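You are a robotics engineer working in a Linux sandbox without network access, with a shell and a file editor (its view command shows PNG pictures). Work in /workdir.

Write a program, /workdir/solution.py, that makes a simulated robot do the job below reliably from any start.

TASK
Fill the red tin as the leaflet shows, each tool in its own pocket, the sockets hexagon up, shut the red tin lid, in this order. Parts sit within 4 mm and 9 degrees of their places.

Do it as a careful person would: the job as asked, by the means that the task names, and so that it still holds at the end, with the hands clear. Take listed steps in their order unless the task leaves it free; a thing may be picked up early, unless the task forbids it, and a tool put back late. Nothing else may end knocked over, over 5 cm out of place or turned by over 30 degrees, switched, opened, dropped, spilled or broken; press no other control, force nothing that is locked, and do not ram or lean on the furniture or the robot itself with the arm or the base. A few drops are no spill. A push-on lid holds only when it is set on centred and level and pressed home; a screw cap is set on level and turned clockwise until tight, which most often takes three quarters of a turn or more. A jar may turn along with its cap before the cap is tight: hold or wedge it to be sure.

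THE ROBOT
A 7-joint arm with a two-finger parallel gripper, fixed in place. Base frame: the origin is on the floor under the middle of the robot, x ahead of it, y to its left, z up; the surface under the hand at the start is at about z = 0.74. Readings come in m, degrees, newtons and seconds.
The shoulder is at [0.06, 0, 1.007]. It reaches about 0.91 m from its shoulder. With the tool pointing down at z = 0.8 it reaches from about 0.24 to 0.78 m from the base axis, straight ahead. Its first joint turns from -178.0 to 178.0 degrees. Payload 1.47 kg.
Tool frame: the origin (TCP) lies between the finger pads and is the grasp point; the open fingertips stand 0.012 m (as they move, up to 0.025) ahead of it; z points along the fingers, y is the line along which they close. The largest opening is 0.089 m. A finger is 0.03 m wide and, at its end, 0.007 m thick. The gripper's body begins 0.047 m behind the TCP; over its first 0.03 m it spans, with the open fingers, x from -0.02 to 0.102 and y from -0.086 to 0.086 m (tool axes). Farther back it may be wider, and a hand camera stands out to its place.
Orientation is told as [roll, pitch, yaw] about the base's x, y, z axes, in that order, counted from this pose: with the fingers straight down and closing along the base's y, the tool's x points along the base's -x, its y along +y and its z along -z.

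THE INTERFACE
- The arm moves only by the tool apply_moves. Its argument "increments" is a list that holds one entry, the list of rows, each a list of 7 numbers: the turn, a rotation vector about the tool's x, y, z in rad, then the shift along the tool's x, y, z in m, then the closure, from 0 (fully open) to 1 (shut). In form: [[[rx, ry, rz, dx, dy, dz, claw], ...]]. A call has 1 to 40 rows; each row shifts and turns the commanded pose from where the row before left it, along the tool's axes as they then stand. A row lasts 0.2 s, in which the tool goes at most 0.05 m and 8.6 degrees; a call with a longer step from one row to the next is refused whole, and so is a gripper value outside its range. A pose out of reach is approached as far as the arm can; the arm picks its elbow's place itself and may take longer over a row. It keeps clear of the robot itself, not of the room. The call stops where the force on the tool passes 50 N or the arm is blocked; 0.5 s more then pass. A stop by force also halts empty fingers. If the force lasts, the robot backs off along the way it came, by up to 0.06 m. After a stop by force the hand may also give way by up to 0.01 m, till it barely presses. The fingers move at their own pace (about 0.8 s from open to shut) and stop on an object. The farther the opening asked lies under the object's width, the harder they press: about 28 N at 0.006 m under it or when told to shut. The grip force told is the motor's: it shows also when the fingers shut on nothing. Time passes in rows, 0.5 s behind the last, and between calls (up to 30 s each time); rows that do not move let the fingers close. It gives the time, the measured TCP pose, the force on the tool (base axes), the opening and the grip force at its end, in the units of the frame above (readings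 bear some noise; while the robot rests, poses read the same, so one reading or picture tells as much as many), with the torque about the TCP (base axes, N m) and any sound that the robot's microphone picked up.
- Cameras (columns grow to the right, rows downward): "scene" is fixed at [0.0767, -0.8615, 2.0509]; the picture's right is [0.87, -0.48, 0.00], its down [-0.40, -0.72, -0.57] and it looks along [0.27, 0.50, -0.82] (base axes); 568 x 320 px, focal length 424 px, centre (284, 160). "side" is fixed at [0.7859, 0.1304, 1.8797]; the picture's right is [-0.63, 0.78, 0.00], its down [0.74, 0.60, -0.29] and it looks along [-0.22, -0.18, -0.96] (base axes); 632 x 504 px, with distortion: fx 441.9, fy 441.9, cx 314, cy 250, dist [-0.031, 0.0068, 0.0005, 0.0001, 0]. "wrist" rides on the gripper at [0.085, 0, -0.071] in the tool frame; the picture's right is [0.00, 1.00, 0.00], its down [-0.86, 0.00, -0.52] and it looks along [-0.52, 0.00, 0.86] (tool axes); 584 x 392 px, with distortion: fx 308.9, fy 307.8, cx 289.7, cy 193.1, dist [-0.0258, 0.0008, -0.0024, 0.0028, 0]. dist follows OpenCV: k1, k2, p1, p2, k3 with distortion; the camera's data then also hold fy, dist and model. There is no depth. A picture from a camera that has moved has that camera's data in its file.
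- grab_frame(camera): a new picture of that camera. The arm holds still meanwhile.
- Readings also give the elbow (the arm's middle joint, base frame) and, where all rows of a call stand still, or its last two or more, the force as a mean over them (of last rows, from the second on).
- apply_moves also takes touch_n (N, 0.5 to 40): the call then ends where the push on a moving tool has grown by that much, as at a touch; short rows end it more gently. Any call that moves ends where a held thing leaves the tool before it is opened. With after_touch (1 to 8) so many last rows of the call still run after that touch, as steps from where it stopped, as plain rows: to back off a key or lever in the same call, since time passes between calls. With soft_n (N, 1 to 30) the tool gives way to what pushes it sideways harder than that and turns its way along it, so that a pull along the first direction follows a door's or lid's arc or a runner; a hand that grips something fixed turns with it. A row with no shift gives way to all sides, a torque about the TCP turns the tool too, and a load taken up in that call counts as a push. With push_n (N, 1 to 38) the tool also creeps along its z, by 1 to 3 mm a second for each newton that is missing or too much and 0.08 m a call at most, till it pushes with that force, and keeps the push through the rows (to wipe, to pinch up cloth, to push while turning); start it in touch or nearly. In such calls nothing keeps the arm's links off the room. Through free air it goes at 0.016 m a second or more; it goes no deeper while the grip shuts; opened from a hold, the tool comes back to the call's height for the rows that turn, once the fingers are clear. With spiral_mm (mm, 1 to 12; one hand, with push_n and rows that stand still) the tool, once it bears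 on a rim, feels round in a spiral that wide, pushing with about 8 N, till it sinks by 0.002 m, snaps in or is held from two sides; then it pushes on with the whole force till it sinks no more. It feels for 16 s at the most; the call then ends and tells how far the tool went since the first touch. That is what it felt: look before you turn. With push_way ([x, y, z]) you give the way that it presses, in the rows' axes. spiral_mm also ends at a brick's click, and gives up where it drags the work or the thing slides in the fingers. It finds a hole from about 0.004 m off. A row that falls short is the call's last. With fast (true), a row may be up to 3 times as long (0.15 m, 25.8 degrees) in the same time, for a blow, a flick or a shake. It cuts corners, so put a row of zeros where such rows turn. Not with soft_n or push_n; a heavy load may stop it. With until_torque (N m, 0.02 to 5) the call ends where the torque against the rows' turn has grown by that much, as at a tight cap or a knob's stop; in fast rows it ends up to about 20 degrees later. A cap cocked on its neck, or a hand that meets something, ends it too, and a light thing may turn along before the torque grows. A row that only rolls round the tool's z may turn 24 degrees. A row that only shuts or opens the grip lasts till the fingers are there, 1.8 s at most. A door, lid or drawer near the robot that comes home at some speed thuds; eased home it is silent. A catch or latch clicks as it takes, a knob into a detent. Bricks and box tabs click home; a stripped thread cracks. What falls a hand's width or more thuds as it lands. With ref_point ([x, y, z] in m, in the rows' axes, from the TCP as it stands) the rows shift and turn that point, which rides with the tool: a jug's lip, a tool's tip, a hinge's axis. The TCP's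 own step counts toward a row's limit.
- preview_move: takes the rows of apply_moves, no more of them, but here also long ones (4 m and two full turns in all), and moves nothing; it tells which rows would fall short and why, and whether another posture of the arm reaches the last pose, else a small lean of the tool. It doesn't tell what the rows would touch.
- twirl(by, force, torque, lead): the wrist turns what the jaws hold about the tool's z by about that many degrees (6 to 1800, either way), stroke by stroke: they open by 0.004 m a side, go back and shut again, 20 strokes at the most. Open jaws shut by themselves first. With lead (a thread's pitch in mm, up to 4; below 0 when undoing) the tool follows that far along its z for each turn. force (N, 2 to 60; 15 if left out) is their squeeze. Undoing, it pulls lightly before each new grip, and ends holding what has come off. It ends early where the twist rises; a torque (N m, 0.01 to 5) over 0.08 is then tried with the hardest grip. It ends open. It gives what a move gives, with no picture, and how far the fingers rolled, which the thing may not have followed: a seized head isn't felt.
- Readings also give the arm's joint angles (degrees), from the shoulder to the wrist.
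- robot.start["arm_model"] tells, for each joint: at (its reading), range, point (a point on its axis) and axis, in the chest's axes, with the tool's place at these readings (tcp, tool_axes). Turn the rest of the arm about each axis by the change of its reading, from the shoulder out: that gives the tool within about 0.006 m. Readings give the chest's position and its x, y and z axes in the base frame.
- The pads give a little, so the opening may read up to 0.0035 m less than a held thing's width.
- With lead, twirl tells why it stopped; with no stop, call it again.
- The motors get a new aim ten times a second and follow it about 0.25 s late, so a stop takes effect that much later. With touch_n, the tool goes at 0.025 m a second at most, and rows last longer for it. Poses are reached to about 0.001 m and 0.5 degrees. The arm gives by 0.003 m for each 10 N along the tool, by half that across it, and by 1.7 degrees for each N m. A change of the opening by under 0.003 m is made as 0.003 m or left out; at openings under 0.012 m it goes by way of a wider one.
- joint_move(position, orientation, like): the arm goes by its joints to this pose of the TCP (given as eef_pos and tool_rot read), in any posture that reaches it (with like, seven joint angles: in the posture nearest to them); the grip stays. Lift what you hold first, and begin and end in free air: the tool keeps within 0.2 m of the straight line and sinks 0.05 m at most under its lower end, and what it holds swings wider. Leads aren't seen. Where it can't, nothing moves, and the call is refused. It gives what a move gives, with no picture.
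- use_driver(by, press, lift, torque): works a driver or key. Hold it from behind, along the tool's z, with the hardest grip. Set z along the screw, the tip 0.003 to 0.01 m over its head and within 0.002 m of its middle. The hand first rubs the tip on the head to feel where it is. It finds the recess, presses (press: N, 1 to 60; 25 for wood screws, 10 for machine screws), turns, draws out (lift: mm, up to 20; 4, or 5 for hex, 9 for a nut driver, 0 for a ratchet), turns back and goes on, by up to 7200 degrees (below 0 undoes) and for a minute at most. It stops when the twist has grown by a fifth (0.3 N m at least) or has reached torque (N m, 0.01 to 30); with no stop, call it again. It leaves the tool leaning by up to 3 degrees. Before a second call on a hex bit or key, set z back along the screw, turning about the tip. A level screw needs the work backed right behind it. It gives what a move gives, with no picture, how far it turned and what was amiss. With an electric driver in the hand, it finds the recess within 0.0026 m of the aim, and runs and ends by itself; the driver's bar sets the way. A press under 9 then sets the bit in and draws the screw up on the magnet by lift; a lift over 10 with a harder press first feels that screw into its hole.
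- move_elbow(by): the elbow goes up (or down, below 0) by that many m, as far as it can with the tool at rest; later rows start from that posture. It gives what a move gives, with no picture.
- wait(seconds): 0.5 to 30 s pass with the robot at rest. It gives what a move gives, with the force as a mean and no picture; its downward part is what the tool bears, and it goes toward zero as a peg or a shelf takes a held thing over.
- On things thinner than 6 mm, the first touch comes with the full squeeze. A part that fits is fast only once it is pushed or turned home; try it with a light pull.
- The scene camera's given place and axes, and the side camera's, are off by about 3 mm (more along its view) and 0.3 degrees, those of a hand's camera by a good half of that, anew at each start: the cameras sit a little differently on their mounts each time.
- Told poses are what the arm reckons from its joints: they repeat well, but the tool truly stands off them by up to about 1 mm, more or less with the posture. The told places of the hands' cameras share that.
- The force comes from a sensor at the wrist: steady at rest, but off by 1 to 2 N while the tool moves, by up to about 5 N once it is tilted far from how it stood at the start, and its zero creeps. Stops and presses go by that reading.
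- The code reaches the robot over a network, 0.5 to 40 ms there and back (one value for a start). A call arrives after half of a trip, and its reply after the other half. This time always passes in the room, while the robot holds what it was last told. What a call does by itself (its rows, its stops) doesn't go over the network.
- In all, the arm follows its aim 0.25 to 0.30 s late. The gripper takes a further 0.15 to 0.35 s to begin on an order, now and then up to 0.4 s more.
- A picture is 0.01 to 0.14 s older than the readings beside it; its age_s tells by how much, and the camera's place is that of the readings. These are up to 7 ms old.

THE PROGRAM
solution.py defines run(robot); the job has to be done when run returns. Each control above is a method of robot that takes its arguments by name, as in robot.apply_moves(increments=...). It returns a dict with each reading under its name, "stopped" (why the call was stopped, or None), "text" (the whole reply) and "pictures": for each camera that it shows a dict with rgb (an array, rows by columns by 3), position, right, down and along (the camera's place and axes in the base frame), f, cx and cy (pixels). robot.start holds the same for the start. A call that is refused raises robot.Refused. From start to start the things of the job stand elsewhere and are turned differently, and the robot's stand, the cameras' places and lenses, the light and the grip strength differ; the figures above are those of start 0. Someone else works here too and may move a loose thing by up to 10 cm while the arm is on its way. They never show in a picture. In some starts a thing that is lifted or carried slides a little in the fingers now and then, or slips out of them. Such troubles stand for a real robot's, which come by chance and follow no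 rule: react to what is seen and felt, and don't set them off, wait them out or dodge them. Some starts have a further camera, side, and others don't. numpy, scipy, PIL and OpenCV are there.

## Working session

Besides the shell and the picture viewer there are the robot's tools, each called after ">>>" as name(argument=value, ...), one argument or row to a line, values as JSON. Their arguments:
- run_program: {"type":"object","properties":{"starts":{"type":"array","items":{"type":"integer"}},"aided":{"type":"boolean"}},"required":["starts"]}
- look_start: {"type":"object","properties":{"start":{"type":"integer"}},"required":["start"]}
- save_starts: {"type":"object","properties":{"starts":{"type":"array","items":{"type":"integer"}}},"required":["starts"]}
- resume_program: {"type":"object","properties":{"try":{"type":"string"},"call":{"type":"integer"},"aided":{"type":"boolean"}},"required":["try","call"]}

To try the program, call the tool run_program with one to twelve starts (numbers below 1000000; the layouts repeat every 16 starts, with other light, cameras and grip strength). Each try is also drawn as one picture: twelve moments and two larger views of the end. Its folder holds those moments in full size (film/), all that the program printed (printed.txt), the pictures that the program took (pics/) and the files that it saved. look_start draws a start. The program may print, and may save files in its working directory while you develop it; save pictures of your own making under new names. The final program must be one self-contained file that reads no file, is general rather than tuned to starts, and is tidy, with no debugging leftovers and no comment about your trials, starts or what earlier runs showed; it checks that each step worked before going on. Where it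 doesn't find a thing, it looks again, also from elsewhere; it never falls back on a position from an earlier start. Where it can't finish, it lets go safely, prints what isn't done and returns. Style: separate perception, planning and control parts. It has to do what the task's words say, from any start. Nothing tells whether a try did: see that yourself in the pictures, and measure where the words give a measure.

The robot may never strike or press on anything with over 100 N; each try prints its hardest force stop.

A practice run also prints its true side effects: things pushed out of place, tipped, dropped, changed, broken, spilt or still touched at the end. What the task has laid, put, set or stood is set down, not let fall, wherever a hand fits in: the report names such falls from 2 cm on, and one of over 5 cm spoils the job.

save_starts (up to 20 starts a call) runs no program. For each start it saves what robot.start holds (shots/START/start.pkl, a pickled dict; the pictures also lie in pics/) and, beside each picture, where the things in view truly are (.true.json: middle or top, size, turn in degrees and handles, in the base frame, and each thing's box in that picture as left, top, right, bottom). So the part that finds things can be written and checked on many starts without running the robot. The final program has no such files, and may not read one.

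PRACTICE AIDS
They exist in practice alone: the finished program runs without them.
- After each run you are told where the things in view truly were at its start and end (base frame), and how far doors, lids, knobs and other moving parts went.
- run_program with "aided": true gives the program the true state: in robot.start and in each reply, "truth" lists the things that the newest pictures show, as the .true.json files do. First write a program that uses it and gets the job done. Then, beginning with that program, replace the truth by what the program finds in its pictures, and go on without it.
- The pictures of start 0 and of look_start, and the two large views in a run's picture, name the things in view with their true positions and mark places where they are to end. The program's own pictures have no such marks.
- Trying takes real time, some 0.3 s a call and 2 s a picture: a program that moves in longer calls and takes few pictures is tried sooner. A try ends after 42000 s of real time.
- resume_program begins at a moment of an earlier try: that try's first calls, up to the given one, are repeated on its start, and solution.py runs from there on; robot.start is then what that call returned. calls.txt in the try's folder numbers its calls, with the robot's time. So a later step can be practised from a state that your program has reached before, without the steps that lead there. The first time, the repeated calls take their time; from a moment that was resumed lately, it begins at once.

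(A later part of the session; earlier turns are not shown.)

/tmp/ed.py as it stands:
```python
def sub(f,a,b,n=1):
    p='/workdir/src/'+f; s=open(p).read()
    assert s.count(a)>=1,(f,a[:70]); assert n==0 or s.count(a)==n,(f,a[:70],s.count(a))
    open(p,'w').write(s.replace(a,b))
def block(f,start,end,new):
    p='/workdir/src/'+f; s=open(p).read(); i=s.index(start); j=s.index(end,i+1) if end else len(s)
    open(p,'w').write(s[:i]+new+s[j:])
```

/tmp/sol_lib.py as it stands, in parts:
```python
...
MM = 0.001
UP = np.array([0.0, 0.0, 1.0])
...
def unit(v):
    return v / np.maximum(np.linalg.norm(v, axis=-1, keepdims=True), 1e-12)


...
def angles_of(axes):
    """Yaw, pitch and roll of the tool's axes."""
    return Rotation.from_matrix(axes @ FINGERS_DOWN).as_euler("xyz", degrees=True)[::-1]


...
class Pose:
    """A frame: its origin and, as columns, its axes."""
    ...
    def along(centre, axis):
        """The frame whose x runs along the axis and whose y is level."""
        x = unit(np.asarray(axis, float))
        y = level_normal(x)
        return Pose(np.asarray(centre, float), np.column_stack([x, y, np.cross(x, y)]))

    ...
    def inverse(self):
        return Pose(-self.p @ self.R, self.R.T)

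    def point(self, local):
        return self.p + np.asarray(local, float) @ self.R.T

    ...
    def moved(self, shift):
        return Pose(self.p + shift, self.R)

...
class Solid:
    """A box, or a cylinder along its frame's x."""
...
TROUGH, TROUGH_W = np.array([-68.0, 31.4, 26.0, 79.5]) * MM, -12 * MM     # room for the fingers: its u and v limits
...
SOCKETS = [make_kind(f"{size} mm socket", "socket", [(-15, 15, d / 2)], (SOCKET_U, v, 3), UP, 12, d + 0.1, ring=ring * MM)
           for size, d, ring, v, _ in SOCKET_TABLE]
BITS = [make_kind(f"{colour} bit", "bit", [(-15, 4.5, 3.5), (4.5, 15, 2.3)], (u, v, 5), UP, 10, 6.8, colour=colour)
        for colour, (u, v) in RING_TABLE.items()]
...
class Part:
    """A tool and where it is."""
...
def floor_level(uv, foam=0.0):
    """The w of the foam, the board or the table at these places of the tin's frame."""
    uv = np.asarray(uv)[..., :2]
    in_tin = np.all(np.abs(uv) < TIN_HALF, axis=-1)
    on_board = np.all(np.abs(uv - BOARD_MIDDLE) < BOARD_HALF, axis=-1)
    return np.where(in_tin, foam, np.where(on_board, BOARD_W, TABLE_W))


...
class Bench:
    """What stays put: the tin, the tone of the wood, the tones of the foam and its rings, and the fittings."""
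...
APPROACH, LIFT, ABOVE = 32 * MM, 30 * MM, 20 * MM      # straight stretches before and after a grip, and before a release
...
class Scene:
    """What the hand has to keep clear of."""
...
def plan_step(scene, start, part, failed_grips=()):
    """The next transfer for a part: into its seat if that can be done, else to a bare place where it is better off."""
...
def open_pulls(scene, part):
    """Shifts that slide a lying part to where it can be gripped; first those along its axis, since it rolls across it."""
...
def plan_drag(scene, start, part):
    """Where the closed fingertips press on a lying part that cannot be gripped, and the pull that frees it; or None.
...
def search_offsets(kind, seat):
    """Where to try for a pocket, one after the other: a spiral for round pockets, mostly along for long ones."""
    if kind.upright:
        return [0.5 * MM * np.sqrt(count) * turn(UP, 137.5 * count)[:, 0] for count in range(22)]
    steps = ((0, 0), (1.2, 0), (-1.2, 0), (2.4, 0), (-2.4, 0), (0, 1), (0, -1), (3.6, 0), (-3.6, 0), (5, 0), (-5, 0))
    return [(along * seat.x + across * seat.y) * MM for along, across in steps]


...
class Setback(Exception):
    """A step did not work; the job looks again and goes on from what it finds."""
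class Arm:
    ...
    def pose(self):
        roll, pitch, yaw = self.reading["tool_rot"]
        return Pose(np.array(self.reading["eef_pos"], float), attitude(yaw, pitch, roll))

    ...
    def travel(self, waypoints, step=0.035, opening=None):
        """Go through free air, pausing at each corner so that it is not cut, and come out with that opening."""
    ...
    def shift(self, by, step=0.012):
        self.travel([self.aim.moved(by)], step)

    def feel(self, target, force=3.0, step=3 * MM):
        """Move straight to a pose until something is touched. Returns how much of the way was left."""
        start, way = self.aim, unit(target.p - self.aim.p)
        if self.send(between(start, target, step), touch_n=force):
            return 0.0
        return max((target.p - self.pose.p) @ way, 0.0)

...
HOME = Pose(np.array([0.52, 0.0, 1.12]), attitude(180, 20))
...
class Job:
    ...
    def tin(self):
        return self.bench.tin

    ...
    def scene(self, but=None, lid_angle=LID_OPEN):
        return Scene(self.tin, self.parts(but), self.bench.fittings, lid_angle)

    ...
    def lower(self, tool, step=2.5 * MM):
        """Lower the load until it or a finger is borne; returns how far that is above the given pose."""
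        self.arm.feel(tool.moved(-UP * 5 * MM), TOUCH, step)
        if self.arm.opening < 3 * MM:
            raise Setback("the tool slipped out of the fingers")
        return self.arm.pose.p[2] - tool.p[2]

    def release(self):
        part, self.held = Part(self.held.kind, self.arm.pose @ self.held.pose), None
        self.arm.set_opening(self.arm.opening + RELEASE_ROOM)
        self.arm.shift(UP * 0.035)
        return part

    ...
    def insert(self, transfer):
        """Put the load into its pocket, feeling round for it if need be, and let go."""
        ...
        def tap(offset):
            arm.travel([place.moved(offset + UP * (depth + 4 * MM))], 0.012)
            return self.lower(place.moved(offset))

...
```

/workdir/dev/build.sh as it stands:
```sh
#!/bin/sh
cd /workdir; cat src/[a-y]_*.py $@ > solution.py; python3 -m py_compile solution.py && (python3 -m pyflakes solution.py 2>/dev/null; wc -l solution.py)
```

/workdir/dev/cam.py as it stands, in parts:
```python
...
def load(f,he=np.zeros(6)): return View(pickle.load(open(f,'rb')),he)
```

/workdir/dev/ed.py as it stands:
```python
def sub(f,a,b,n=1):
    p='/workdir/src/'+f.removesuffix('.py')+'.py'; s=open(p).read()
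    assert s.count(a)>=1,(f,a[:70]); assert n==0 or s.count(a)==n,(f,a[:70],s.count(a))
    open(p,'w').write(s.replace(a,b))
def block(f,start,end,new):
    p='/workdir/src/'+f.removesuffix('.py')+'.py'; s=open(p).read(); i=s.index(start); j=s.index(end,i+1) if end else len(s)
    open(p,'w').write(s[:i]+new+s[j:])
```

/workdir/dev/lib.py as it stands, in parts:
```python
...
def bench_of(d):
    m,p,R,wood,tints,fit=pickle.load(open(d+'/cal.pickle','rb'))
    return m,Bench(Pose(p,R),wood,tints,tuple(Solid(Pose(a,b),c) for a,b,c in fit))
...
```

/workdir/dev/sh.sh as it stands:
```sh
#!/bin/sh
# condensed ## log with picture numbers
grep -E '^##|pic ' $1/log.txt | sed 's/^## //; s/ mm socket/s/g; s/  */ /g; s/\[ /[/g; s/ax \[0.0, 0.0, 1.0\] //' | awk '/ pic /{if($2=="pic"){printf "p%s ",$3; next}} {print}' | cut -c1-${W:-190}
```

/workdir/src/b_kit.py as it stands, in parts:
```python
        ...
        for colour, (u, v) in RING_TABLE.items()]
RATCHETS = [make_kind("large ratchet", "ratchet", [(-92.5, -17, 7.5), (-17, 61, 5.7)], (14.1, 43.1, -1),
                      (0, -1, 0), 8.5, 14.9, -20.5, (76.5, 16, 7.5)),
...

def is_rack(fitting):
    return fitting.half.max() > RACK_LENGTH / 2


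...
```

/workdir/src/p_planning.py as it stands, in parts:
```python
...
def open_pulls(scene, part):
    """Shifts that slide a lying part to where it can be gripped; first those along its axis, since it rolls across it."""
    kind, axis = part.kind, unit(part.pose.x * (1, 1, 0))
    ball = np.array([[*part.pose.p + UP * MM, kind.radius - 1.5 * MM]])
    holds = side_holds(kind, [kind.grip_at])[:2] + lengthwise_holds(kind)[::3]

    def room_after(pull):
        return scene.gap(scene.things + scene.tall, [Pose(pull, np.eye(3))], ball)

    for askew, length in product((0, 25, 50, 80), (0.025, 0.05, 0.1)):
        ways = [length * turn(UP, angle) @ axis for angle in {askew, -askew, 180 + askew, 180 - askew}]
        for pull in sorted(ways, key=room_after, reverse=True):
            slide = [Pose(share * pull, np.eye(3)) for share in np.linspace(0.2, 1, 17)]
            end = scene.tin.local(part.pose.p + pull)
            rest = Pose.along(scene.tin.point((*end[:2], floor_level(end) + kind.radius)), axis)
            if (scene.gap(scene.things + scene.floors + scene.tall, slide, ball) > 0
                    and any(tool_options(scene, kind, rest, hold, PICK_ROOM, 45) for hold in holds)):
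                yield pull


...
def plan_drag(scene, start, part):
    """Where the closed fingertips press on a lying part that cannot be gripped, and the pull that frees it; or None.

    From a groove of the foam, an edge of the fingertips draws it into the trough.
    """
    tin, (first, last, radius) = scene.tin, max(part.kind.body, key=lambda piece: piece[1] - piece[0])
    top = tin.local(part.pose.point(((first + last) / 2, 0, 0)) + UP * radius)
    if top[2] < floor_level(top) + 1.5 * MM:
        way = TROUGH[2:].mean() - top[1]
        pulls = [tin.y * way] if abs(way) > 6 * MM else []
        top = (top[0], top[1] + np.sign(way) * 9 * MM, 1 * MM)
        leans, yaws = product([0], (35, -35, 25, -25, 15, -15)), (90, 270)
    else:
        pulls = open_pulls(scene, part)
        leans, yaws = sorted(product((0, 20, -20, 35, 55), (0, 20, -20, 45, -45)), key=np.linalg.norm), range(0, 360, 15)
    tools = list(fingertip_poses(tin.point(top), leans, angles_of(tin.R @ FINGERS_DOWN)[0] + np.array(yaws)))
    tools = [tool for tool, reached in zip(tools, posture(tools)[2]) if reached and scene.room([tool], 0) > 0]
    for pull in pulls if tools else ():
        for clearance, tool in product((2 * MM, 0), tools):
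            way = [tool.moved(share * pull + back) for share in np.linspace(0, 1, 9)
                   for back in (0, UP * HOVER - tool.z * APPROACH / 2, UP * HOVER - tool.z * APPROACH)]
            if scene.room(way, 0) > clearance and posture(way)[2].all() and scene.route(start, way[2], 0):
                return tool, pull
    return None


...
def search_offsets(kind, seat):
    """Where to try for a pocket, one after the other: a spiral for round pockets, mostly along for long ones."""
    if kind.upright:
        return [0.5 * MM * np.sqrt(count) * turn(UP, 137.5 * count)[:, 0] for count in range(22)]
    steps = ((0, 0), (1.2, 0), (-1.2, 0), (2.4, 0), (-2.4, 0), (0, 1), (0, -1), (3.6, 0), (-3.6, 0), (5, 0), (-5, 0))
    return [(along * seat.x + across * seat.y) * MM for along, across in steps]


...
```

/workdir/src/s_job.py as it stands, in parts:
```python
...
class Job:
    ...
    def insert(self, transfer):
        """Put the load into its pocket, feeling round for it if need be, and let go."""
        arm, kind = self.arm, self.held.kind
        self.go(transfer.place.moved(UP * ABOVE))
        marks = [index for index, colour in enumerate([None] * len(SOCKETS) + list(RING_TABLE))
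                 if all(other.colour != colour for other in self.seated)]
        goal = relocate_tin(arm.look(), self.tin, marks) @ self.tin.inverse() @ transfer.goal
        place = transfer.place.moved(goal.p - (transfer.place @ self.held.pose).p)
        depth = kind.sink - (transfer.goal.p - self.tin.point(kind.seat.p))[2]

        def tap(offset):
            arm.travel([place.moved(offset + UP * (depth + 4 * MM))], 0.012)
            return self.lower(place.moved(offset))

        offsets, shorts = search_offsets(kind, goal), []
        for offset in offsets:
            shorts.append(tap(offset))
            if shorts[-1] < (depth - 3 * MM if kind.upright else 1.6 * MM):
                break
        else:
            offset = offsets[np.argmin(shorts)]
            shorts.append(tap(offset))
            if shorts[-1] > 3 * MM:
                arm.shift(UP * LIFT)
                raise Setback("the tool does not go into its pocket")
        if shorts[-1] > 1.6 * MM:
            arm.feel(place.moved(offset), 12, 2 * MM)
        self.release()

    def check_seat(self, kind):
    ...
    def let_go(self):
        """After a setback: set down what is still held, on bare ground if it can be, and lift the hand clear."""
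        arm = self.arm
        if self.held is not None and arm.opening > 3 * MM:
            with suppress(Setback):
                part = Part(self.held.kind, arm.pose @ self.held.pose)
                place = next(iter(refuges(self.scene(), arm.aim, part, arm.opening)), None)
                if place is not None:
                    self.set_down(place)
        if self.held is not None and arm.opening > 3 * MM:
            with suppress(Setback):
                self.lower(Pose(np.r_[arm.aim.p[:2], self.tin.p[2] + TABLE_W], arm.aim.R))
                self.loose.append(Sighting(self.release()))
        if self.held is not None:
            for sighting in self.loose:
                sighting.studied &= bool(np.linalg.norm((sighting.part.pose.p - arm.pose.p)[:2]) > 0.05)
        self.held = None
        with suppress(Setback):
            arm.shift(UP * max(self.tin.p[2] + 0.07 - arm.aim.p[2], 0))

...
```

```bash
cd /workdir && W=210 dev/sh.sh runs/024_start134 | awk '/SEAT 22/{c=1} /SEAT red/{c=0} c' | grep -v '^lower\|relocate\|in_its_seat check'
```

```text
plan_step SEAT 22s pick [-150. 12. 0.] place [180. 12. 0.] w 29.8 o 41.8 goal [57.9 119.7 3. ] 
p48 confirm 22s [193.5 318.1 -2.3] 28.4/1.4 
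SETBACK 22mmsocke the arm fell short of its way (stopped in row 8: the held thing left the tool; the commanded pose is now the measured one) call 126 pic 48 ['travel', 'go', 'insert', 'carry_out']
p49 p50 p51 p52 p53 p54 p55 p56 p57 p58 p59 p60 p61 p62 survey 20 loose, 19 missing, rough: long exte[12 -294]; large rat[25 -199]; small rat[14 -252]; short ext[-151 -304]; red bit[137 335]; red bit[137 275]; 
p63 p64 p65 p66 study 4 views 22s [78.4 171.4 -2.8] ax [0.61, 0.79, -0.0] 
plan_step VIA 22s pick [-128. -22. -0.] place [-90. -22. 0.] w 29.7 o 41.7 goal [30. 300. -2.4] 
p67 confirm 22s [78.4 171.4 -2.8] ax [0.61, 0.79, -0.0] 
p68 p69 p70 p71 study 4 views 22s [28.2 300.9 -2.8] ax [-0.01, 1.0, -0.0] 
plan_step VIA 22s pick [-89. -38. -0.] place [120. 52. 0.] w 29.8 o 41.8 goal [30. 300. -2.3] 
p72 confirm 22s [28.2 300.9 -2.8] ax [-0.01, 1.0, -0.0] 
p73 p74 p75 study 3 views 22s [29.8 301.1 -2.3] 27.0/0.3 26.8/0.4 27.0/0.3 
plan_step SEAT 22s pick [-90. 0. 0.] place [-90. 0. 0.] w 29.8 o 41.8 goal [57.9 119.7 3. ] 
p76 confirm 22s [29.5 301.3 -2.3] 27.7/0.1 
plan_step SEAT 19s pick [-90. 0. 0.] place [-90. 0. 0.] w 26.2 o 38.2 goal [57.9 81.9 3. ] 
p80 confirm 19s [-22.6 264. -2.3] 24.1/0.1 
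plan_step SEAT 17s pick [-90. 0. 0.] place [-90. 0. 0.] w 23.8 o 35.8 goal [57.9 47.2 3. ] 
p84 confirm 17s [-135.3 200.1 -14.3] 21.9/0.1 
plan_step SEAT 15s pick [90. 0. 0.] place [90. 0. 0.] w 21.5 o 33.5 goal [57.9 14.9 3. ] 
p88 confirm 15s [38.7 200. -2.3] 19.3/0.1 
plan_step SEAT 14s pick [-90. 0. 0.] place [-90. 0. 0.] w 20.2 o 32.2 goal [57.9 -15.6 3. ] 
p92 confirm 14s [-84.6 333. -2.3] 18.1/0.1 
plan_step SEAT 13s pick [-90. 0. 0.] place [-90. 0. 0.] w 18.9 o 30.9 goal [57.9 -44.8 3. ] 
p96 confirm 13s [-35.3 376.1 -14.3] 16.8/0.1 
p100 p101 p102 study 3 views red bit [138.1 214.7 -0.3] 
p103 p104 p105 p106 study 4 views red bit [80. 243.7 -7.9] ax [0.81, -0.43, -0.4] 
p107 p108 p109 study 3 views red bit [136.7 244.9 -0.3] 
plan_step SEAT 12s pick [165. 0. 0.] place [90. 0. 0.] w 17.9 o 29.9 goal [57.9 -72.8 3. ] 
p110 confirm 12s [104.1 235.1 -2.3] 14.0/0.9 
SETBACK 12mmsocke the fingers did not close on the tool as they should call 383 pic 110 ['pick_up', 'carry_out', 'put_away', '_put2']
p111 p112 p113 study 3 views red bit [83. 245.5 -5.2] ax [-0.84, 0.5, -0.2] 
p114 p115 p116 p117 p118 p119 p120 p121 p122 p123 p124 p125 p126 p127 survey 15 loose, 13 missing, rough: long exte[12 -294]; large rat[25 -199]; small rat[14 -252]; short ext[-151 -304]; red bit[137 335]; red 
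p128 p129 p130 p131 study 4 views short extension [-151.5 -303.7 -21.7] ax [0.3, 0.95, 0.06] 
p132 p133 p134 p135 study 4 views long extension [11.7 -294.4 -5.2] ax [-1.0, -0.0, -0.01] 
p136 p137 p138 p139 study 4 views small ratchet [14.3 -251.8 -4.6] ax [1.0, -0.0, 0.0] 
p140 p141 p142 p143 study 4 views large ratchet [25.8 -199.2 -5.2] ax [1.0, -0.01, -0.0] 
p144 p145 p146 study 3 views red bit [136.6 185.3 -0.3] 
p147 p148 p149 p150 study 4 views red bit [79.1 238.8 -7. ] ax [0.88, -0.47, -0.06] 
p151 p152 p153 study 3 views red bit [136.5 274.8 -0.3] 
p154 p155 p156 study 3 views red bit [136.7 304.9 -0.3] 
p157 p158 p159 study 3 views red bit [136.6 334.8 -0.3] 
p160 p161 p162 p163 p164 p165 p166 p167 p168 p169 p170 p171 p172 p173 survey 15 loose, 13 missing, rough: (6s)
p174 p175 p176 p177 p178 p179 p180 p181 p182 p183 p184 p185 p186 p187 survey 13 loose, 13 missing, rough: long exte[12 -295]; large rat[25 -198]; small rat[15 -251]; 11 mm soc[81 243]; short ext[-151 -303]; 11 
p188 p189 p190 study 3 views 10s [175.9 213.9 -2.3] 14.1/0.8 14.5/0.1 14.5/0.2 
p191 p192 p193 p194 study 4 views 11s [81. 242.9 -9.1] ax [-0.92, 0.39, 0.0] 
p195 p196 p197 study 3 views 10s [-121.5 289.9 -14.3] 13.3/0.1 13.5/0.1 13.3/0.1 
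plan_step VIA 11s pick [-23. -30. 0.] place [120. 60. -0.] w 17.1 o 29.1 goal [50. 240. -2.3] 
p198 confirm 11s [81. 242.9 -9.1] ax [-0.92, 0.39, 0.0] 
p199 p200 p201 study 3 views 11s [49.6 241.1 -2.3] 15.4/0.3 15.4/0.1 15.6/0.1 
plan_step SEAT 12s pick [-90. 0. 0.] place [-90. 0. 0.] w 17.9 o 29.9 goal [57.9 -72.8 3. ] 
p202 confirm 11s [49.5 241.6 -2.3] 15.2/0.1 
p206 p207 p208 study 3 views red bit [136.6 185.2 -0.3] 
p209 p210 p211 study 3 views red bit [138.2 214.5 -2.3] 
p212 p213 p214 study 3 views red bit [136.6 244.8 -0.3] 
plan_step SEAT 11s pick [-105. 0. 0.] place [-90. 0. 0.] w 17.1 o 29.1 goal [57.9 -100. 3. ] 
p215 confirm 10s [175.9 214. -2.3] 14.5/0.1 
plan_step SEAT 10s pick [-90. 0. 0.] place [-90. 0. 0.] w 16.3 o 28.3 goal [57.9 -126.4 3. ] 
p219 confirm 10s [-121.4 289.9 -14.3] 13.3/0.1 
p223 p224 p225 study 3 views red bit [136.5 274.9 -0.3] 
p226 p227 p228 study 3 views red bit [136.8 305.1 -0.3] 
p229 p230 p231 study 3 views red bit [136.5 334.7 -0.3] 
```

```bash
cd /workdir && cat dev/lib.py | head -40; cat src/d_evidence.py | sed -n 60,179p; python3 - <<'E'
import pickle,glob,numpy as np,cv2
ims=[]
for run,n in ((134,48),(134,103),(134,110),(134,112)):
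    f=glob.glob(f'runs/024_start{run}/{n:03d}_*.pkl')[0]
    p=pickle.load(open(f,'rb')); im=np.array(p['rgb'])[:,:,::-1].copy(); cv2.putText(im,f'{run} {n}',(5,20),0,0.6,(0,255,255),2); ims.append(im)
o=np.vstack([np.hstack(ims[i:i+2]) for i in (0,2)]); cv2.imwrite('/tmp/o.png',o)
E
```

```text
import glob,pickle,os,sys,time
src=''.join(open(f).read() for f in sorted(glob.glob('/workdir/src/[a-y]_*.py')))
open('/tmp/sol_lib.py','w').write(src)
sys.path.insert(0,'/tmp')
from sol_lib import *
import sol_lib as S
np.set_printoptions(precision=2,suppress=True,linewidth=170)
def pic(f): return pickle.load(open(f,'rb'))
def view(f,mount=np.zeros(6)):
    p=pic(f); return View(p,p['width'],mount)
NUM={'twenty-two':22,'nineteen':19,'seventeen':17,'fifteen':15,'fourteen':14,'thirteen':13,'twelve':12,'eleven':11,'ten':10}
def size(k): return int(k.name[:2])
def kind_of(name):
    w=name.split()
    if 'leaflet' in name: return None
    if 'socket' in name: return next(k for k in SOCKETS if size(k)==NUM[w[0]])
    if w[-1]=='bit': return next(k for k in BITS if k.colour==w[0])
    if w[-1]=='ratchet': return RATCHETS[w[0]=='small']
    if w[-1]=='extension': return EXTENSIONS[w[0]=='short']
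def short(k): return k.name.replace(' ','')[:9]
def cal(d):
    m,p,R=pickle.load(open(d+'/cal.pickle','rb'))[:3]; return m,Pose(p,R)
def bench_of(d):
    m,p,R,wood,tints,fit=pickle.load(open(d+'/cal.pickle','rb'))
    return m,Bench(Pose(p,R),wood,tints,tuple(Solid(Pose(a,b),c) for a,b,c in fit))
KINDS={k.name:k for k in LEAFLET_ORDER}
def parts_of(p): return [Part(KINDS[n],Pose.along(c,x)) for n,c,x in p['parts']]
def pf(d,n): return glob.glob(f'{d}/{n:03d}_*.pkl')[0]
def draw(img,v,part,col=(0,255,0),k=1):
    for s in part_solids(part):
        cv2.polylines(img,[cv2.convexHull(np.round((v.project(s.corners())+.5)*k-.5).astype(np.int32))],True,col,1)
def up(img,k): return cv2.resize(np.ascontiguousarray(img),None,fx=k,fy=k,interpolation=cv2.INTER_CUBIC).clip(0,255).astype(np.uint8)
def crop(img,v,p,half,k=1):
    x,y=np.round(v.project(p)*k).astype(int); h=half*k
    return np.pad(img,((4*h,4*h),(4*h,4*h),(0,0)))[y+3*h:y+5*h,x+3*h:x+5*h]
def evimg(e): return (np.dstack([e.maps[...,BRIGHT],e.maps[...,ANY],0.4*e.maps[...,KNOWN]])*255).clip(0,255).astype(np.uint8)
def save(img,f='/tmp/o.png'): cv2.imwrite(f,np.ascontiguousarray(img[...,::-1]).astype(np.uint8))
def tool_of(p):
    r,pi,y=p['tool_rot']; return Pose(np.array(p['eef_pos']),attitude(y,pi,r))
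def truth_parts(p,fresh=False):
def foam_tints(views, tin):
    """The tones of the coloured rings, and of the holes in them, in this light."""
    def tint(points):
        seen = [view.at(view.tone, points)[view.at(view.free, points) > 0.5] for view in views]
        return np.median(np.concatenate(seen), axis=0)

    tints = {colour: tint(tin.point(mark + 6 * MM * circle(16))) for colour, mark in zip(RING_TABLE, RING_MARKS)}
    return {**tints, "hole": tint(tin.point(RING_MARKS))}


def backdrop(tone, bare, size):
    """The tone of the bare ground, carried on smoothly under whatever covers it."""
    small = cv2.resize(tone, None, fx=0.25, fy=0.25, interpolation=cv2.INTER_AREA)
    bare = cv2.resize(bare.astype(np.float32), None, fx=0.25, fy=0.25, interpolation=cv2.INTER_AREA) > 0.9
    guess = np.median(small[bare] if bare.any() else small.reshape(-1, 3), axis=0)
    for spread, tolerance in ((4 * size, 3), (2 * size, 3), (size, 2), (size / 2, 2)):
        unlike = np.linalg.norm((small - guess) / (0.25, 0.08, 0.06), axis=-1) / tolerance
        weight = (bare / (1 + unlike ** 4)).astype(np.float32)
        total = cv2.GaussianBlur(small * weight[..., None], (0, 0), spread / 4)
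        guess = (total + 0.03 * guess) / (cv2.GaussianBlur(weight, (0, 0), spread / 4)[..., None] + 0.03)
    return cv2.resize(guess.astype(np.float32), tone.shape[1::-1])


def soft(x):
    """0 well below one, 1 well above it."""
    x = np.maximum(x, 0) ** 4
    return x / (1 + x)


def disc(radius):
    return cv2.getStructuringElement(cv2.MORPH_ELLIPSE, (2 * int(radius) + 1,) * 2)


class Evidence:
    """Per pixel of a view: does it stand out brightly, stand out at all, show a wooden fitting, and does it count?"""

    def __init__(self, view, bench, known=()):
        self.view, tin = view, bench.tin
        tone, per_metre = view.tone, view.focal[0] / (view.camera.p[2] - tin.p[2] - BOARD_W)
        slope = np.hypot(*np.gradient(cv2.GaussianBlur(tone[..., 0], (0, 0), 0.8)))
        warmer, greener = np.moveaxis(tone - bench.wood, -1, 0)[1:]
        like_wood = 1 - soft(np.hypot(warmer / np.where(warmer < 0, 0.18, 0.34), greener / 0.13))
        self.maps = np.zeros(tone.shape[:2] + (4,), np.float32)
        table, board, foam = surfaces(view, tin)
        for mask, scales in ((table, (0.3, 0.2, 0.13)), (board, (0.2, 0.11, 0.1)), (foam, (0.45, 0.25, 0.15))):
            if mask.sum() < 400:
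                continue
            busy = (slope > 2.5 * np.median(slope[mask]) + 0.015) & ndimage.binary_erosion(mask, iterations=2)
            busy = cv2.morphologyEx(busy.astype(np.uint8), cv2.MORPH_CLOSE, disc(0.006 * per_metre))
            wooden = like_wood * (mask is board)
            bare = mask & (busy == 0) & (wooden < 0.5)
            ground = backdrop(tone, bare, 0.01 * per_metre)
            dark = soft((ground[..., 0] - tone[..., 0]) / 0.55)
            off, to_lit = (tone - ground) / scales, (np.median(tone[bare if bare.any() else mask], axis=0) - ground) / scales
            off -= to_lit * np.clip(dot(off, to_lit) / (dot(to_lit, to_lit) + 1e-6), 0, 1)[..., None]     # a shadow's edge
            off[..., 0] = np.maximum(off[..., 0], 0)
            bright = soft(np.linalg.norm(off, axis=-1)).astype(np.float32) * cv2.dilate(busy, disc(2))
            bright = cv2.morphologyEx(bright * (1 - wooden) * mask, cv2.MORPH_CLOSE, disc(0.0015 * per_metre))
            filled = cv2.morphologyEx(np.maximum(bright, dark * (1 - wooden) * mask), cv2.MORPH_CLOSE, disc(0.004 * per_metre))
            layers = [bright, filled * (1 - wooden), wooden, np.ones_like(dark)]
            self.maps[mask] = np.dstack(layers)[mask]
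        for rack in bench.racks:
            self.mark_rack(rack, tone, per_metre)
        self.maps = cv2.GaussianBlur(self.maps, (0, 0), 1.3)
        self.maps *= np.clip((-unit(view.rays)[..., 2:] - 0.55) / 0.25, 0, 1).astype(np.float32)      # flat sights tell little
        self.erase([tin.point(mark + 10 * MM * circle(8)) for mark in MARKS])
        self.discount(known)

    def mark_rack(self, rack, tone, per_metre):
        """On the rack's plain top any change of tone stands out, but for its black, empty holes."""
        wooden = cv2.morphologyEx((self.maps[..., WOODEN] > 0.5).astype(np.uint8), cv2.MORPH_CLOSE, disc(0.008 * per_metre))
        top = self.view.shows(Solid(rack.frame.moved(UP * rack.half[2]), np.r_[rack.half[:2] - 2 * MM, 0.1 * MM]))
        top &= cv2.erode(wooden, disc(0.0015 * per_metre + 1)) > 0
        if top.sum() > 200:
            off = tone - backdrop(tone, top, 0.02 * per_metre)
            unlike = soft(np.linalg.norm(off / (0.22, 0.14, 0.09), axis=-1))
            hole = soft(-off[..., 0] / 0.85) * (1 - soft(np.hypot(off[..., 1] / 0.75, off[..., 2] / 0.2)))
            self.maps[top, :WOODEN] = (unlike * (1 - hole))[top, None]

    def erase(self, bodies):
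        """Let the pixels that show these convex bodies count for nothing."""
        kept = np.ones(self.maps.shape[:2], np.float32)
        for corners in bodies:
            if self.view.camera.local(corners)[:, 2].min() > 0.02:
                self.view.cover(kept, corners)
        self.maps *= kept[..., None]

    def discount(self, parts):
        """Keep only what these parts leave unexplained."""
        self.erase([solid.grown(1.5 * MM).corners() for part in parts for solid in part_solids(part)])

    def sees(self, point):
        x, y = self.view.project(point)
        height, width = self.maps.shape[:2]
        return -40 < x < width + 40 and -40 < y < height + 40


def mean_evidence(evidences, points):
    """The layers at points in space, averaged over the views that show them; the last layer counts those views."""
    total = sum(evidence.view.at(evidence.maps, points) for evidence in evidences)
    total[..., :KNOWN] /= np.maximum(total[..., KNOWN:], 1)
    return total


def find_fittings(evidences, tin):
    """Boxes around the wooden rack, rests and stops on the board."""
    step, low = 1 * MM, BOARD_MIDDLE - BOARD_HALF
    grid = plane_grid(tin, *np.column_stack([low, BOARD_MIDDLE + BOARD_HALF]), step, BOARD_W + 10 * MM)
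    wooden = (mean_evidence(evidences, grid)[..., WOODEN] > 0.6).astype(np.uint8)
    wooden = cv2.morphologyEx(cv2.morphologyEx(wooden, cv2.MORPH_OPEN, disc(1)), cv2.MORPH_CLOSE, disc(3))
    fittings = []
    for outline in cv2.findContours(wooden, cv2.RETR_EXTERNAL, cv2.CHAIN_APPROX_NONE)[0]:
        middle, size, angle = cv2.minAreaRect(np.ascontiguousarray(outline[..., ::-1]))
        if cv2.contourArea(outline) > 20:
            height = RACK_HEIGHT if max(size) * step > RACK_LENGTH else REST_HEIGHT
            frame = tin @ Pose(np.r_[low + np.array(middle) * step, BOARD_W + height / 2], turn(UP, angle))
            fittings.append(Solid(frame, np.r_[(np.array(size) + 1) * step, height] / 2))
    return tuple(fittings)
```

View /tmp/o.png

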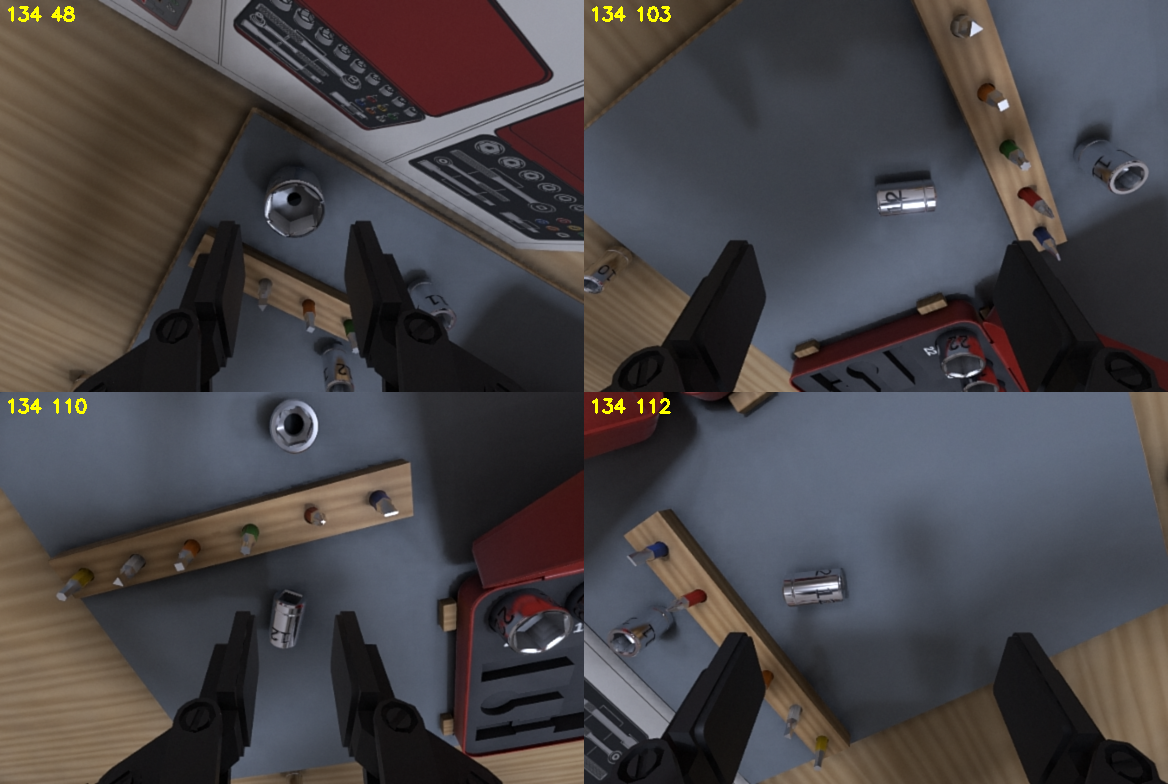

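```bash
cd /workdir && cp -r src src_024 && python3 - <<'E'
import sys; sys.path.insert(0,'dev')
from ed import *
sub('s_job','''        if self.held is not None:
            for sighting in self.loose:
                sighting.studied &= bool(np.linalg.norm((sighting.part.pose.p - arm.pose.p)[:2]) > 0.05)
        self.held = None
''','''        if self.held is not None:
            self.loose, self.held = [], None        # what fell may have knocked others over: all are sought anew
''')
sub('s_job','''        def tap(offset):
            arm.travel([place.moved(offset + UP * (depth + 4 * MM))], 0.012)
            return self.lower(place.moved(offset))

        offsets, shorts = search_offsets(kind, goal), []
        for offset in offsets:
            shorts.append(tap(offset))
            if shorts[-1] < (depth - 3 * MM if kind.upright else 1.6 * MM):
                break
        else:
            offset = offsets[np.argmin(shorts)]
            shorts.append(tap(offset))
            if shorts[-1] > 3 * MM:
                arm.shift(UP * LIFT)
                raise Setback("the tool does not go into its pocket")
        if shorts[-1] > 1.6 * MM:
            arm.feel(place.moved(offset), 12, 2 * MM)
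        self.release()
''','''        for offset in search_offsets(kind, goal):
            arm.travel([place.moved(offset + UP * (depth + 4 * MM))], 0.012)
            short = self.lower(place.moved(offset))
            if short < (depth - 3 * MM if kind.upright else 2 * MM):
                if short > 2 * MM:
                    arm.feel(place.moved(offset), 12, 2 * MM)
                self.release()
                return
        arm.shift(UP * LIFT)
        raise Setback("the tool does not go into its pocket")
''')
sub('s_job','''transfer.goal.p - self.tin.point(kind.seat.p))[2]

        for offset''','''transfer.goal.p - self.tin.point(kind.seat.p))[2]
        for offset''')
sub('p_planning','''    steps = ((0, 0), (1.2, 0), (-1.2, 0), (2.4, 0), (-2.4, 0), (0, 1), (0, -1), (3.6, 0), (-3.6, 0), (5, 0), (-5, 0))
''','''    steps = ((0, 0), (-0.8, 0), (0.8, 0), (-1.6, 0), (1.6, 0), (0, 1), (0, -1), (-2.5, 0), (2.5, 0), (-3.5, 0), (3.5, 0))
''')
sub('b_kit','(14.1, 43.1, -1)','(14.1, 43.4, -1)')
E
dev/build.sh dev/spy.py; cat dev/scenario.py; cat dev/sc.sh
```

```text
2106 solution.py

# ---- development: lay bits in awkward places on purpose, then let the job fetch them
PIC_LIMIT=420
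SCEN={-232:[(114,200,270,1),(14,5,90,0),(-20,10,90,0),(112,300,180,1)],
      -132:[(-52,5,90,0),(14,112,90,0),(115,205,270,0),(160,260,270,1)],
      -82:[(-20,105,90,0),(14,112,90,0),(112,260,180,0),(60,366,180,1)],
      -182:[(-52,110,90,0),(14,-33,90,0),(115,200,270,1),(-20,105,90,0)]}
def fill(s):
    s.survey(); arm=s.arm
    for kind,(u,v,yaw,force) in zip(BITS[3:]+BITS[:3],SCEN[min(SCEN,key=lambda y:abs(y-s.tin.p[1]*1e3))]):
        SPY[0].kind=kind.name.replace(' ','')[:9]
        with suppress(Setback):
            sighting=s.choose(kind); t=plan_step(s.scene(sighting),HOME,Part(kind,sighting.part.pose))
            if not s.pick_up(sighting,t): continue
            for y,pitch in product((yaw,yaw+180),(58,50,42)):
                R=s.tin.R@attitude(y,pitch); c=s.tin.point((u*MM,v*MM,floor_level((u*MM,v*MM))+.016))
                tool=Pose(c-R@s.held.pose.p,R)
                if s.scene().route(arm.aim,tool.moved(UP*.03),arm.opening,s.held) and posture([tool])[2][0]: break
            s.go(tool.moved(UP*.03)); arm.feel(tool.moved(-UP*.012),TOUCH,2*MM); arm.shift(UP*.001); s.release()
            say('SCENARIO',kind.name,u,v)
        if s.held is not None: s.let_go()
        real=globals()['plan_step']; first=[force]
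        def once(sc,st,p,*a):
            if first[0] and not p.standing: first[0]=0; return None
            return real(sc,st,p,*a)
        globals()['plan_step']=once
        s.put_away(kind); globals()['plan_step']=real
        if kind not in s.seated: break
Job.fill=fill
#!/bin/sh
for d in "$@"; do echo "== $d"; grep '^##' $d/log.txt | cut -c4- | sed 's/  */ /g; s/\[ /[/g; s/| true.*tilt [0-9]* / /; s/ ax \[/ [/; s/\[[^]]*\] goal.*//' | grep -E "SCENARIO|DRAG|SETBACK|NOPLAN|plan_step|study.*NOTHING|checkseat|CRASH" | python3 -c "
import sys,re
seen={};out=[]
for l in sys.stdin:
    w=l.split()
    if w[0]=='SCENARIO': out.append('\n'+' '.join(w[1:])+':'); seen={}; continue
    n=[round(float(x)) for x in re.findall(r'-?\d+\.\d*',l)]
    if w[0]=='plan_step': t={'NOPLAN':'noplan%s'%n[:3]}.get(w[1],w[1]+str(n[:3]))
    elif w[0]=='plan_drag': t='nodrag' if w[1]=='NODRAG' else 'drag%s%s'%(n[-6:-3],n[-3:-1])
    elif w[0]=='SETBACK': t='!'+' '.join(w[3:7])
    elif w[0]=='in_its_seat': t='NOTSEATED' if 'NOTSE' in l else 'seated'
    elif w[0]=='study': t='nothing'
    else: t=l[-300:]
    t=t.replace(', ',','); k=re.sub(r'\d\b','',t); seen[k]=seen.get(k,0)+1
    if seen[k]<3: out.append(t)
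print(' '.join(out))"; done
```

```bash
cd /workdir && python3 - <<'E'
import sys; sys.path.insert(0,'dev')
from ed import *
sub('b_kit','''def is_rack(fitting):''','''def in_trough(uv):
    return np.all((TROUGH[::2] < uv[:2]) & (uv[:2] < TROUGH[1::2]))


def is_rack(fitting):''')
sub('p_planning','''            rest = Pose.along(scene.tin.point((*end[:2], floor_level(end) + kind.radius)), axis)
''','''            rest = Pose.along(scene.tin.point((*end[:2], floor_level(end, TROUGH_W * in_trough(end)) + kind.radius)), axis)
''')
sub('p_planning','''    if top[2] < floor_level(top) + 1.5 * MM:
        way = TROUGH[2:].mean() - top[1]
        pulls = [tin.y * way] if abs(way) > 6 * MM else []
        top = (top[0], top[1] + np.sign(way) * 9 * MM, 1 * MM)
''','''    if top[2] < floor_level(top) + 1.5 * MM and not in_trough(top):
        way = TROUGH[2:].mean() - top[1]
        pulls, top = [tin.y * way], (top[0], top[1] + np.sign(way) * 9 * MM, 1 * MM)
''')
sub('p_planning','(0.025, 0.05, 0.1)','(0.015, 0.025, 0.05, 0.1)')
E
cat dev/t_drag.py | head -30; grep -h NOPLAN runs/023_start17/log.txt runs/023_start18/log.txt | cut -c1-150 | head -20
```

```text
from lib import *
m,b0=bench_of('runs/021_start112')
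for f in b0.fittings: print(b0.tin.local(f.frame.p)*1e3,f.half*1e3)
cases=[('b',154,176,92,.605,-.18),('b',136,363,167,.605,-.23),('b',147,142,112,.555,-.03),('b',143,153,22,.555,-.18),('b',141,364,156,.555,-.03),('10',169,181,166,.555,-.23),('22',175,188,160,.605,-.08),('b',114,205,105,.555,-.132),
 ('b',120,120,30,.555,-.132),('b',110,135,90,.605,-.132),('15',130,130,0,.555,-.132),('b',90,160,0,.555,-.132),('g',-54,43,82,.555,-.132),('g',-53,41,90,.605,-.082),('g',14,120,90,.605,-.082),('g',14,120,90,.555,-.232),('g',16,14,90,.555,-.232),('g',14,-25,90,.555,-.182),('g',-20,110,90,.605,-.232),('g',-52,6,90,.555,-.032)]
for n,u,v,a,x,y in cases:
    tin=Pose(np.array([x,y,.7693]),np.eye(3)); fit=[Solid(tin@b0.tin.inverse()@f.frame,f.half) for f in b0.fittings]; b=Bench(tin,None,None,fit)
    if n in 'bg': k=BITS[0]; others=[Part(j,tin@j.seat) for j in SOCKETS]
    else: k=next(j for j in SOCKETS if j.name[:2]==n); others=[Part(j,Pose.along(tin.point((.137,.185+.03*i,0)),UP)) for i,j in enumerate(BITS)]
    c=tin.point((u*MM,v*MM,0)); c[2]=b.floor(c)+k.radius-(n=='g')*(.012 if 30<v<70 else .008); q=Part(k,Pose.along(c,turn(UP,a)[:,0])); sc=Scene(tin,others,fit)
    out=[]; t0=time.time()
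    for i in range(4):
        if plan_step(sc,HOME,q): out.append('GRIP'); break
        t=plan_drag(sc,HOME,q)
        if not t: out.append('FAIL pulls %d'%len(list(open_pulls(sc,q)))); break
        out.append('%s %s'%(angles_of(t[0].R).round(),(t[1][:2]*1e3).round())); q=Part(k,q.pose.moved(t[1]-UP*.004*(n=='g')))
    print(n,u,v,a,x,y,out,round(time.time()-t0))
## plan_step NOPLAN red bit [-51.   13.8  -2.5] ax [0.07, 1.0, 0.03] | true blue bit e [ 0.3 -1.1 -0.3] yaw 180.0 tilt 90 
## plan_step NOPLAN red bit [-51.2  50.7  -9. ] ax [0.07, 1.0, -0.0] | true blue bit e [ 0.2 -0.3  0.1] yaw 180.0 tilt 90 
## plan_step NOPLAN red bit [-50.7  57.8  -9. ] ax [0.06, 1.0, -0.0] | true blue bit e [ 0.6 -0.2  0.1] yaw 180.0 tilt 90 
## plan_step NOPLAN red bit [-20.1 115.4  -2.8] ax [-0.01, 1.0, 0.07] | true blue bit e [-0.3  0.6  0.1] yaw -180.0 tilt 90 
## plan_step NOPLAN red bit [-18.5 101.7  -2.4] ax [-0.11, 0.99, 0.01] | true blue bit e [-0.6 -0.1  0.5] yaw 180.0 tilt 90 
## plan_step NOPLAN red bit [-14.6  74.5  -4.2] ax [-0.21, 0.92, 0.33] | true blue bit e [ 0.3  0.7 -0.2] yaw 95.0 tilt 71 
## plan_step NOPLAN red bit [-14.5  74.4  -4.4] ax [-0.22, 0.93, 0.31] | true blue bit e [ 0.3  0.6 -0.5] yaw 88.0 tilt 72 
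## plan_step NOPLAN red bit [-15.4  73.7  -4.6] ax [-0.24, 0.93, 0.29] | true blue bit e [-0.5  0.9  0.3] yaw 60.0 tilt 74 
## plan_step NOPLAN red bit [-15.2  73.5  -4.3] ax [-0.24, 0.92, 0.31] | true blue bit e [-0.3  0.7  0.7] yaw 66.0 tilt 74 
## plan_step NOPLAN red bit [-14.9  73.7  -4.3] ax [-0.25, 0.92, 0.32] | true blue bit e [-0.1  0.9  0.7] yaw 68.0 tilt 74 
## plan_step NOPLAN red bit [-14.8  74.   -4.7] ax [-0.25, 0.92, 0.29] | true blue bit e [0.1 0.2 0.2] yaw 75.0 tilt 73 
## plan_step NOPLAN red bit [-14.5  74.   -4.6] ax [-0.25, 0.92, 0.29] | true blue bit e [-0.6  0.2  0.3] yaw 77.0 tilt 73 
## plan_step NOPLAN red bit [-14.7  73.9  -4.7] ax [-0.26, 0.92, 0.28] | true blue bit e [-0.8  0.1  0.2] yaw 61.0 tilt 74 
## plan_step NOPLAN red bit [-14.6  73.9  -4.8] ax [-0.26, 0.92, 0.28] | true blue bit e [-0.7  0.1  0.1] yaw 61.0 tilt 74 
## plan_step NOPLAN red bit [-14.2  74.   -4.5] ax [-0.26, 0.92, 0.3] | true blue bit e [-0.3  0.2  0.4] yaw 63.0 tilt 74 
```

```bash
cd /workdir && cat > dev/t_drag2.py <<'E'
from lib import *
m,b0=bench_of('runs/021_start112')
cases=[((-51.2,50.7,-9),(.07,1,0),.555,-.132),((-50.7,57.8,-9),(.06,1,0),.555,-.132),((-14.6,74.5,-4.2),(-.21,.92,.33),.605,-.082),((-60,40,-8.5),(.5,1,0),.555,-.132),((-62,60,-8.5),(0,1,0),.555,-.032),((26,50,-8.5),(0,1,0),.605,-.232),((0,31,-8.5),(1,0,0),.555,-.182),((-45,74,-8.5),(1,0.2,0),.555,-.182),((10,60,-8.5),(1,1,0),.605,-.082),((-20,50,-8.5),(1,-.6,0),.605,-.082),((-55,36,-8.5),(1,-.6,0),.605,-.082),((13,-27,-5),(.3,1,0),.555,-.182)]
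for c,a,x,y in cases:
    tin=Pose(np.array([x,y,.7693]),np.eye(3)); fit=[Solid(tin@b0.tin.inverse()@f.frame,f.half) for f in b0.fittings]; b=Bench(tin,None,None,fit)
    k=BITS[0]; others=[Part(j,tin@j.seat) for j in SOCKETS]
    q=Part(k,Pose.along(tin.point(np.array(c)*MM),unit(np.array(a,float)))); sc=Scene(tin,others,fit)
    out=[]; t0=time.time()
    for i in range(4):
        p=plan_step(sc,HOME,q)
        if p: out.append('GRIP %s w%.0f o%.0f'%(angles_of(p.pick.R).round(),p.width*1e3,p.opening*1e3)); break
        t=plan_drag(sc,HOME,q)
        if not t: out.append('FAIL pulls %d'%len(list(open_pulls(sc,q)))); break
        out.append('%s %s'%(angles_of(t[0].R).round(),(t[1][:2]*1e3).round())); pp=q.pose.p+t[1]; pp[2]=tin.p[2]-.0085; q=Part(k,Pose.along(pp,unit(q.pose.x*(1,1,0))))
    print(c,a,out,round(time.time()-t0))
E
python3 dev/t_drag2.py
```

```text
(-51.2, 50.7, -9) (0.07, 1, 0) ['GRIP [86.  6.  0.] w7 o13'] 0
(-50.7, 57.8, -9) (0.06, 1, 0) ['GRIP [87.  6. -0.] w7 o13'] 0
(-14.6, 74.5, -4.2) (-0.21, 0.92, 0.33) ['GRIP [-78.   5.   5.] w7 o19'] 0
(-60, 40, -8.5) (0.5, 1, 0) ['[60.  0.  0.] [20. 16.]', 'GRIP [63.  0.  0.] w7 o19'] 3
(-62, 60, -8.5) (0, 1, 0) ['[45.  0.  0.] [ 19. -16.]', 'GRIP [-90.   0.   0.] w7 o19'] 3
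(26, 50, -8.5) (0, 1, 0) ['[15.  0.  0.] [-15.   3.]', 'GRIP [90.  0.  0.] w7 o19'] 3
(0, 31, -8.5) (1, 0, 0) ['GRIP [90.  0.  0.] w30 o42'] 0
(-45, 74, -8.5) (1, 0.2, 0) ['[60.  0.  0.] [24. -6.]', 'GRIP [101.   0.   0.] w30 o42'] 3
(10, 60, -8.5) (1, 1, 0) ['GRIP [-135.    0.    0.] w7 o19'] 0
(-20, 50, -8.5) (1, -0.6, 0) ['GRIP [149.   0.   0.] w7 o19'] 0
(-55, 36, -8.5) (1, -0.6, 0) ['[30.  0.  0.] [47. 16.]', 'GRIP [149.   0.   0.] w7 o19'] 3
(13, -27, -5) (0.3, 1, 0) ['[90.  0. 25.] [ 0. 85.]', 'GRIP [73. -6.  0.] w7 o19'] 2
```

```bash
cd /workdir && dev/build.sh dev/spy.py && rm -rf runs/00[2-9]* runs/025* runs/026* 2>/dev/null; df -h /workdir | tail -1
```

```text
2109 solution.py
/dev/vda        252G   14G   69G  17% /
```

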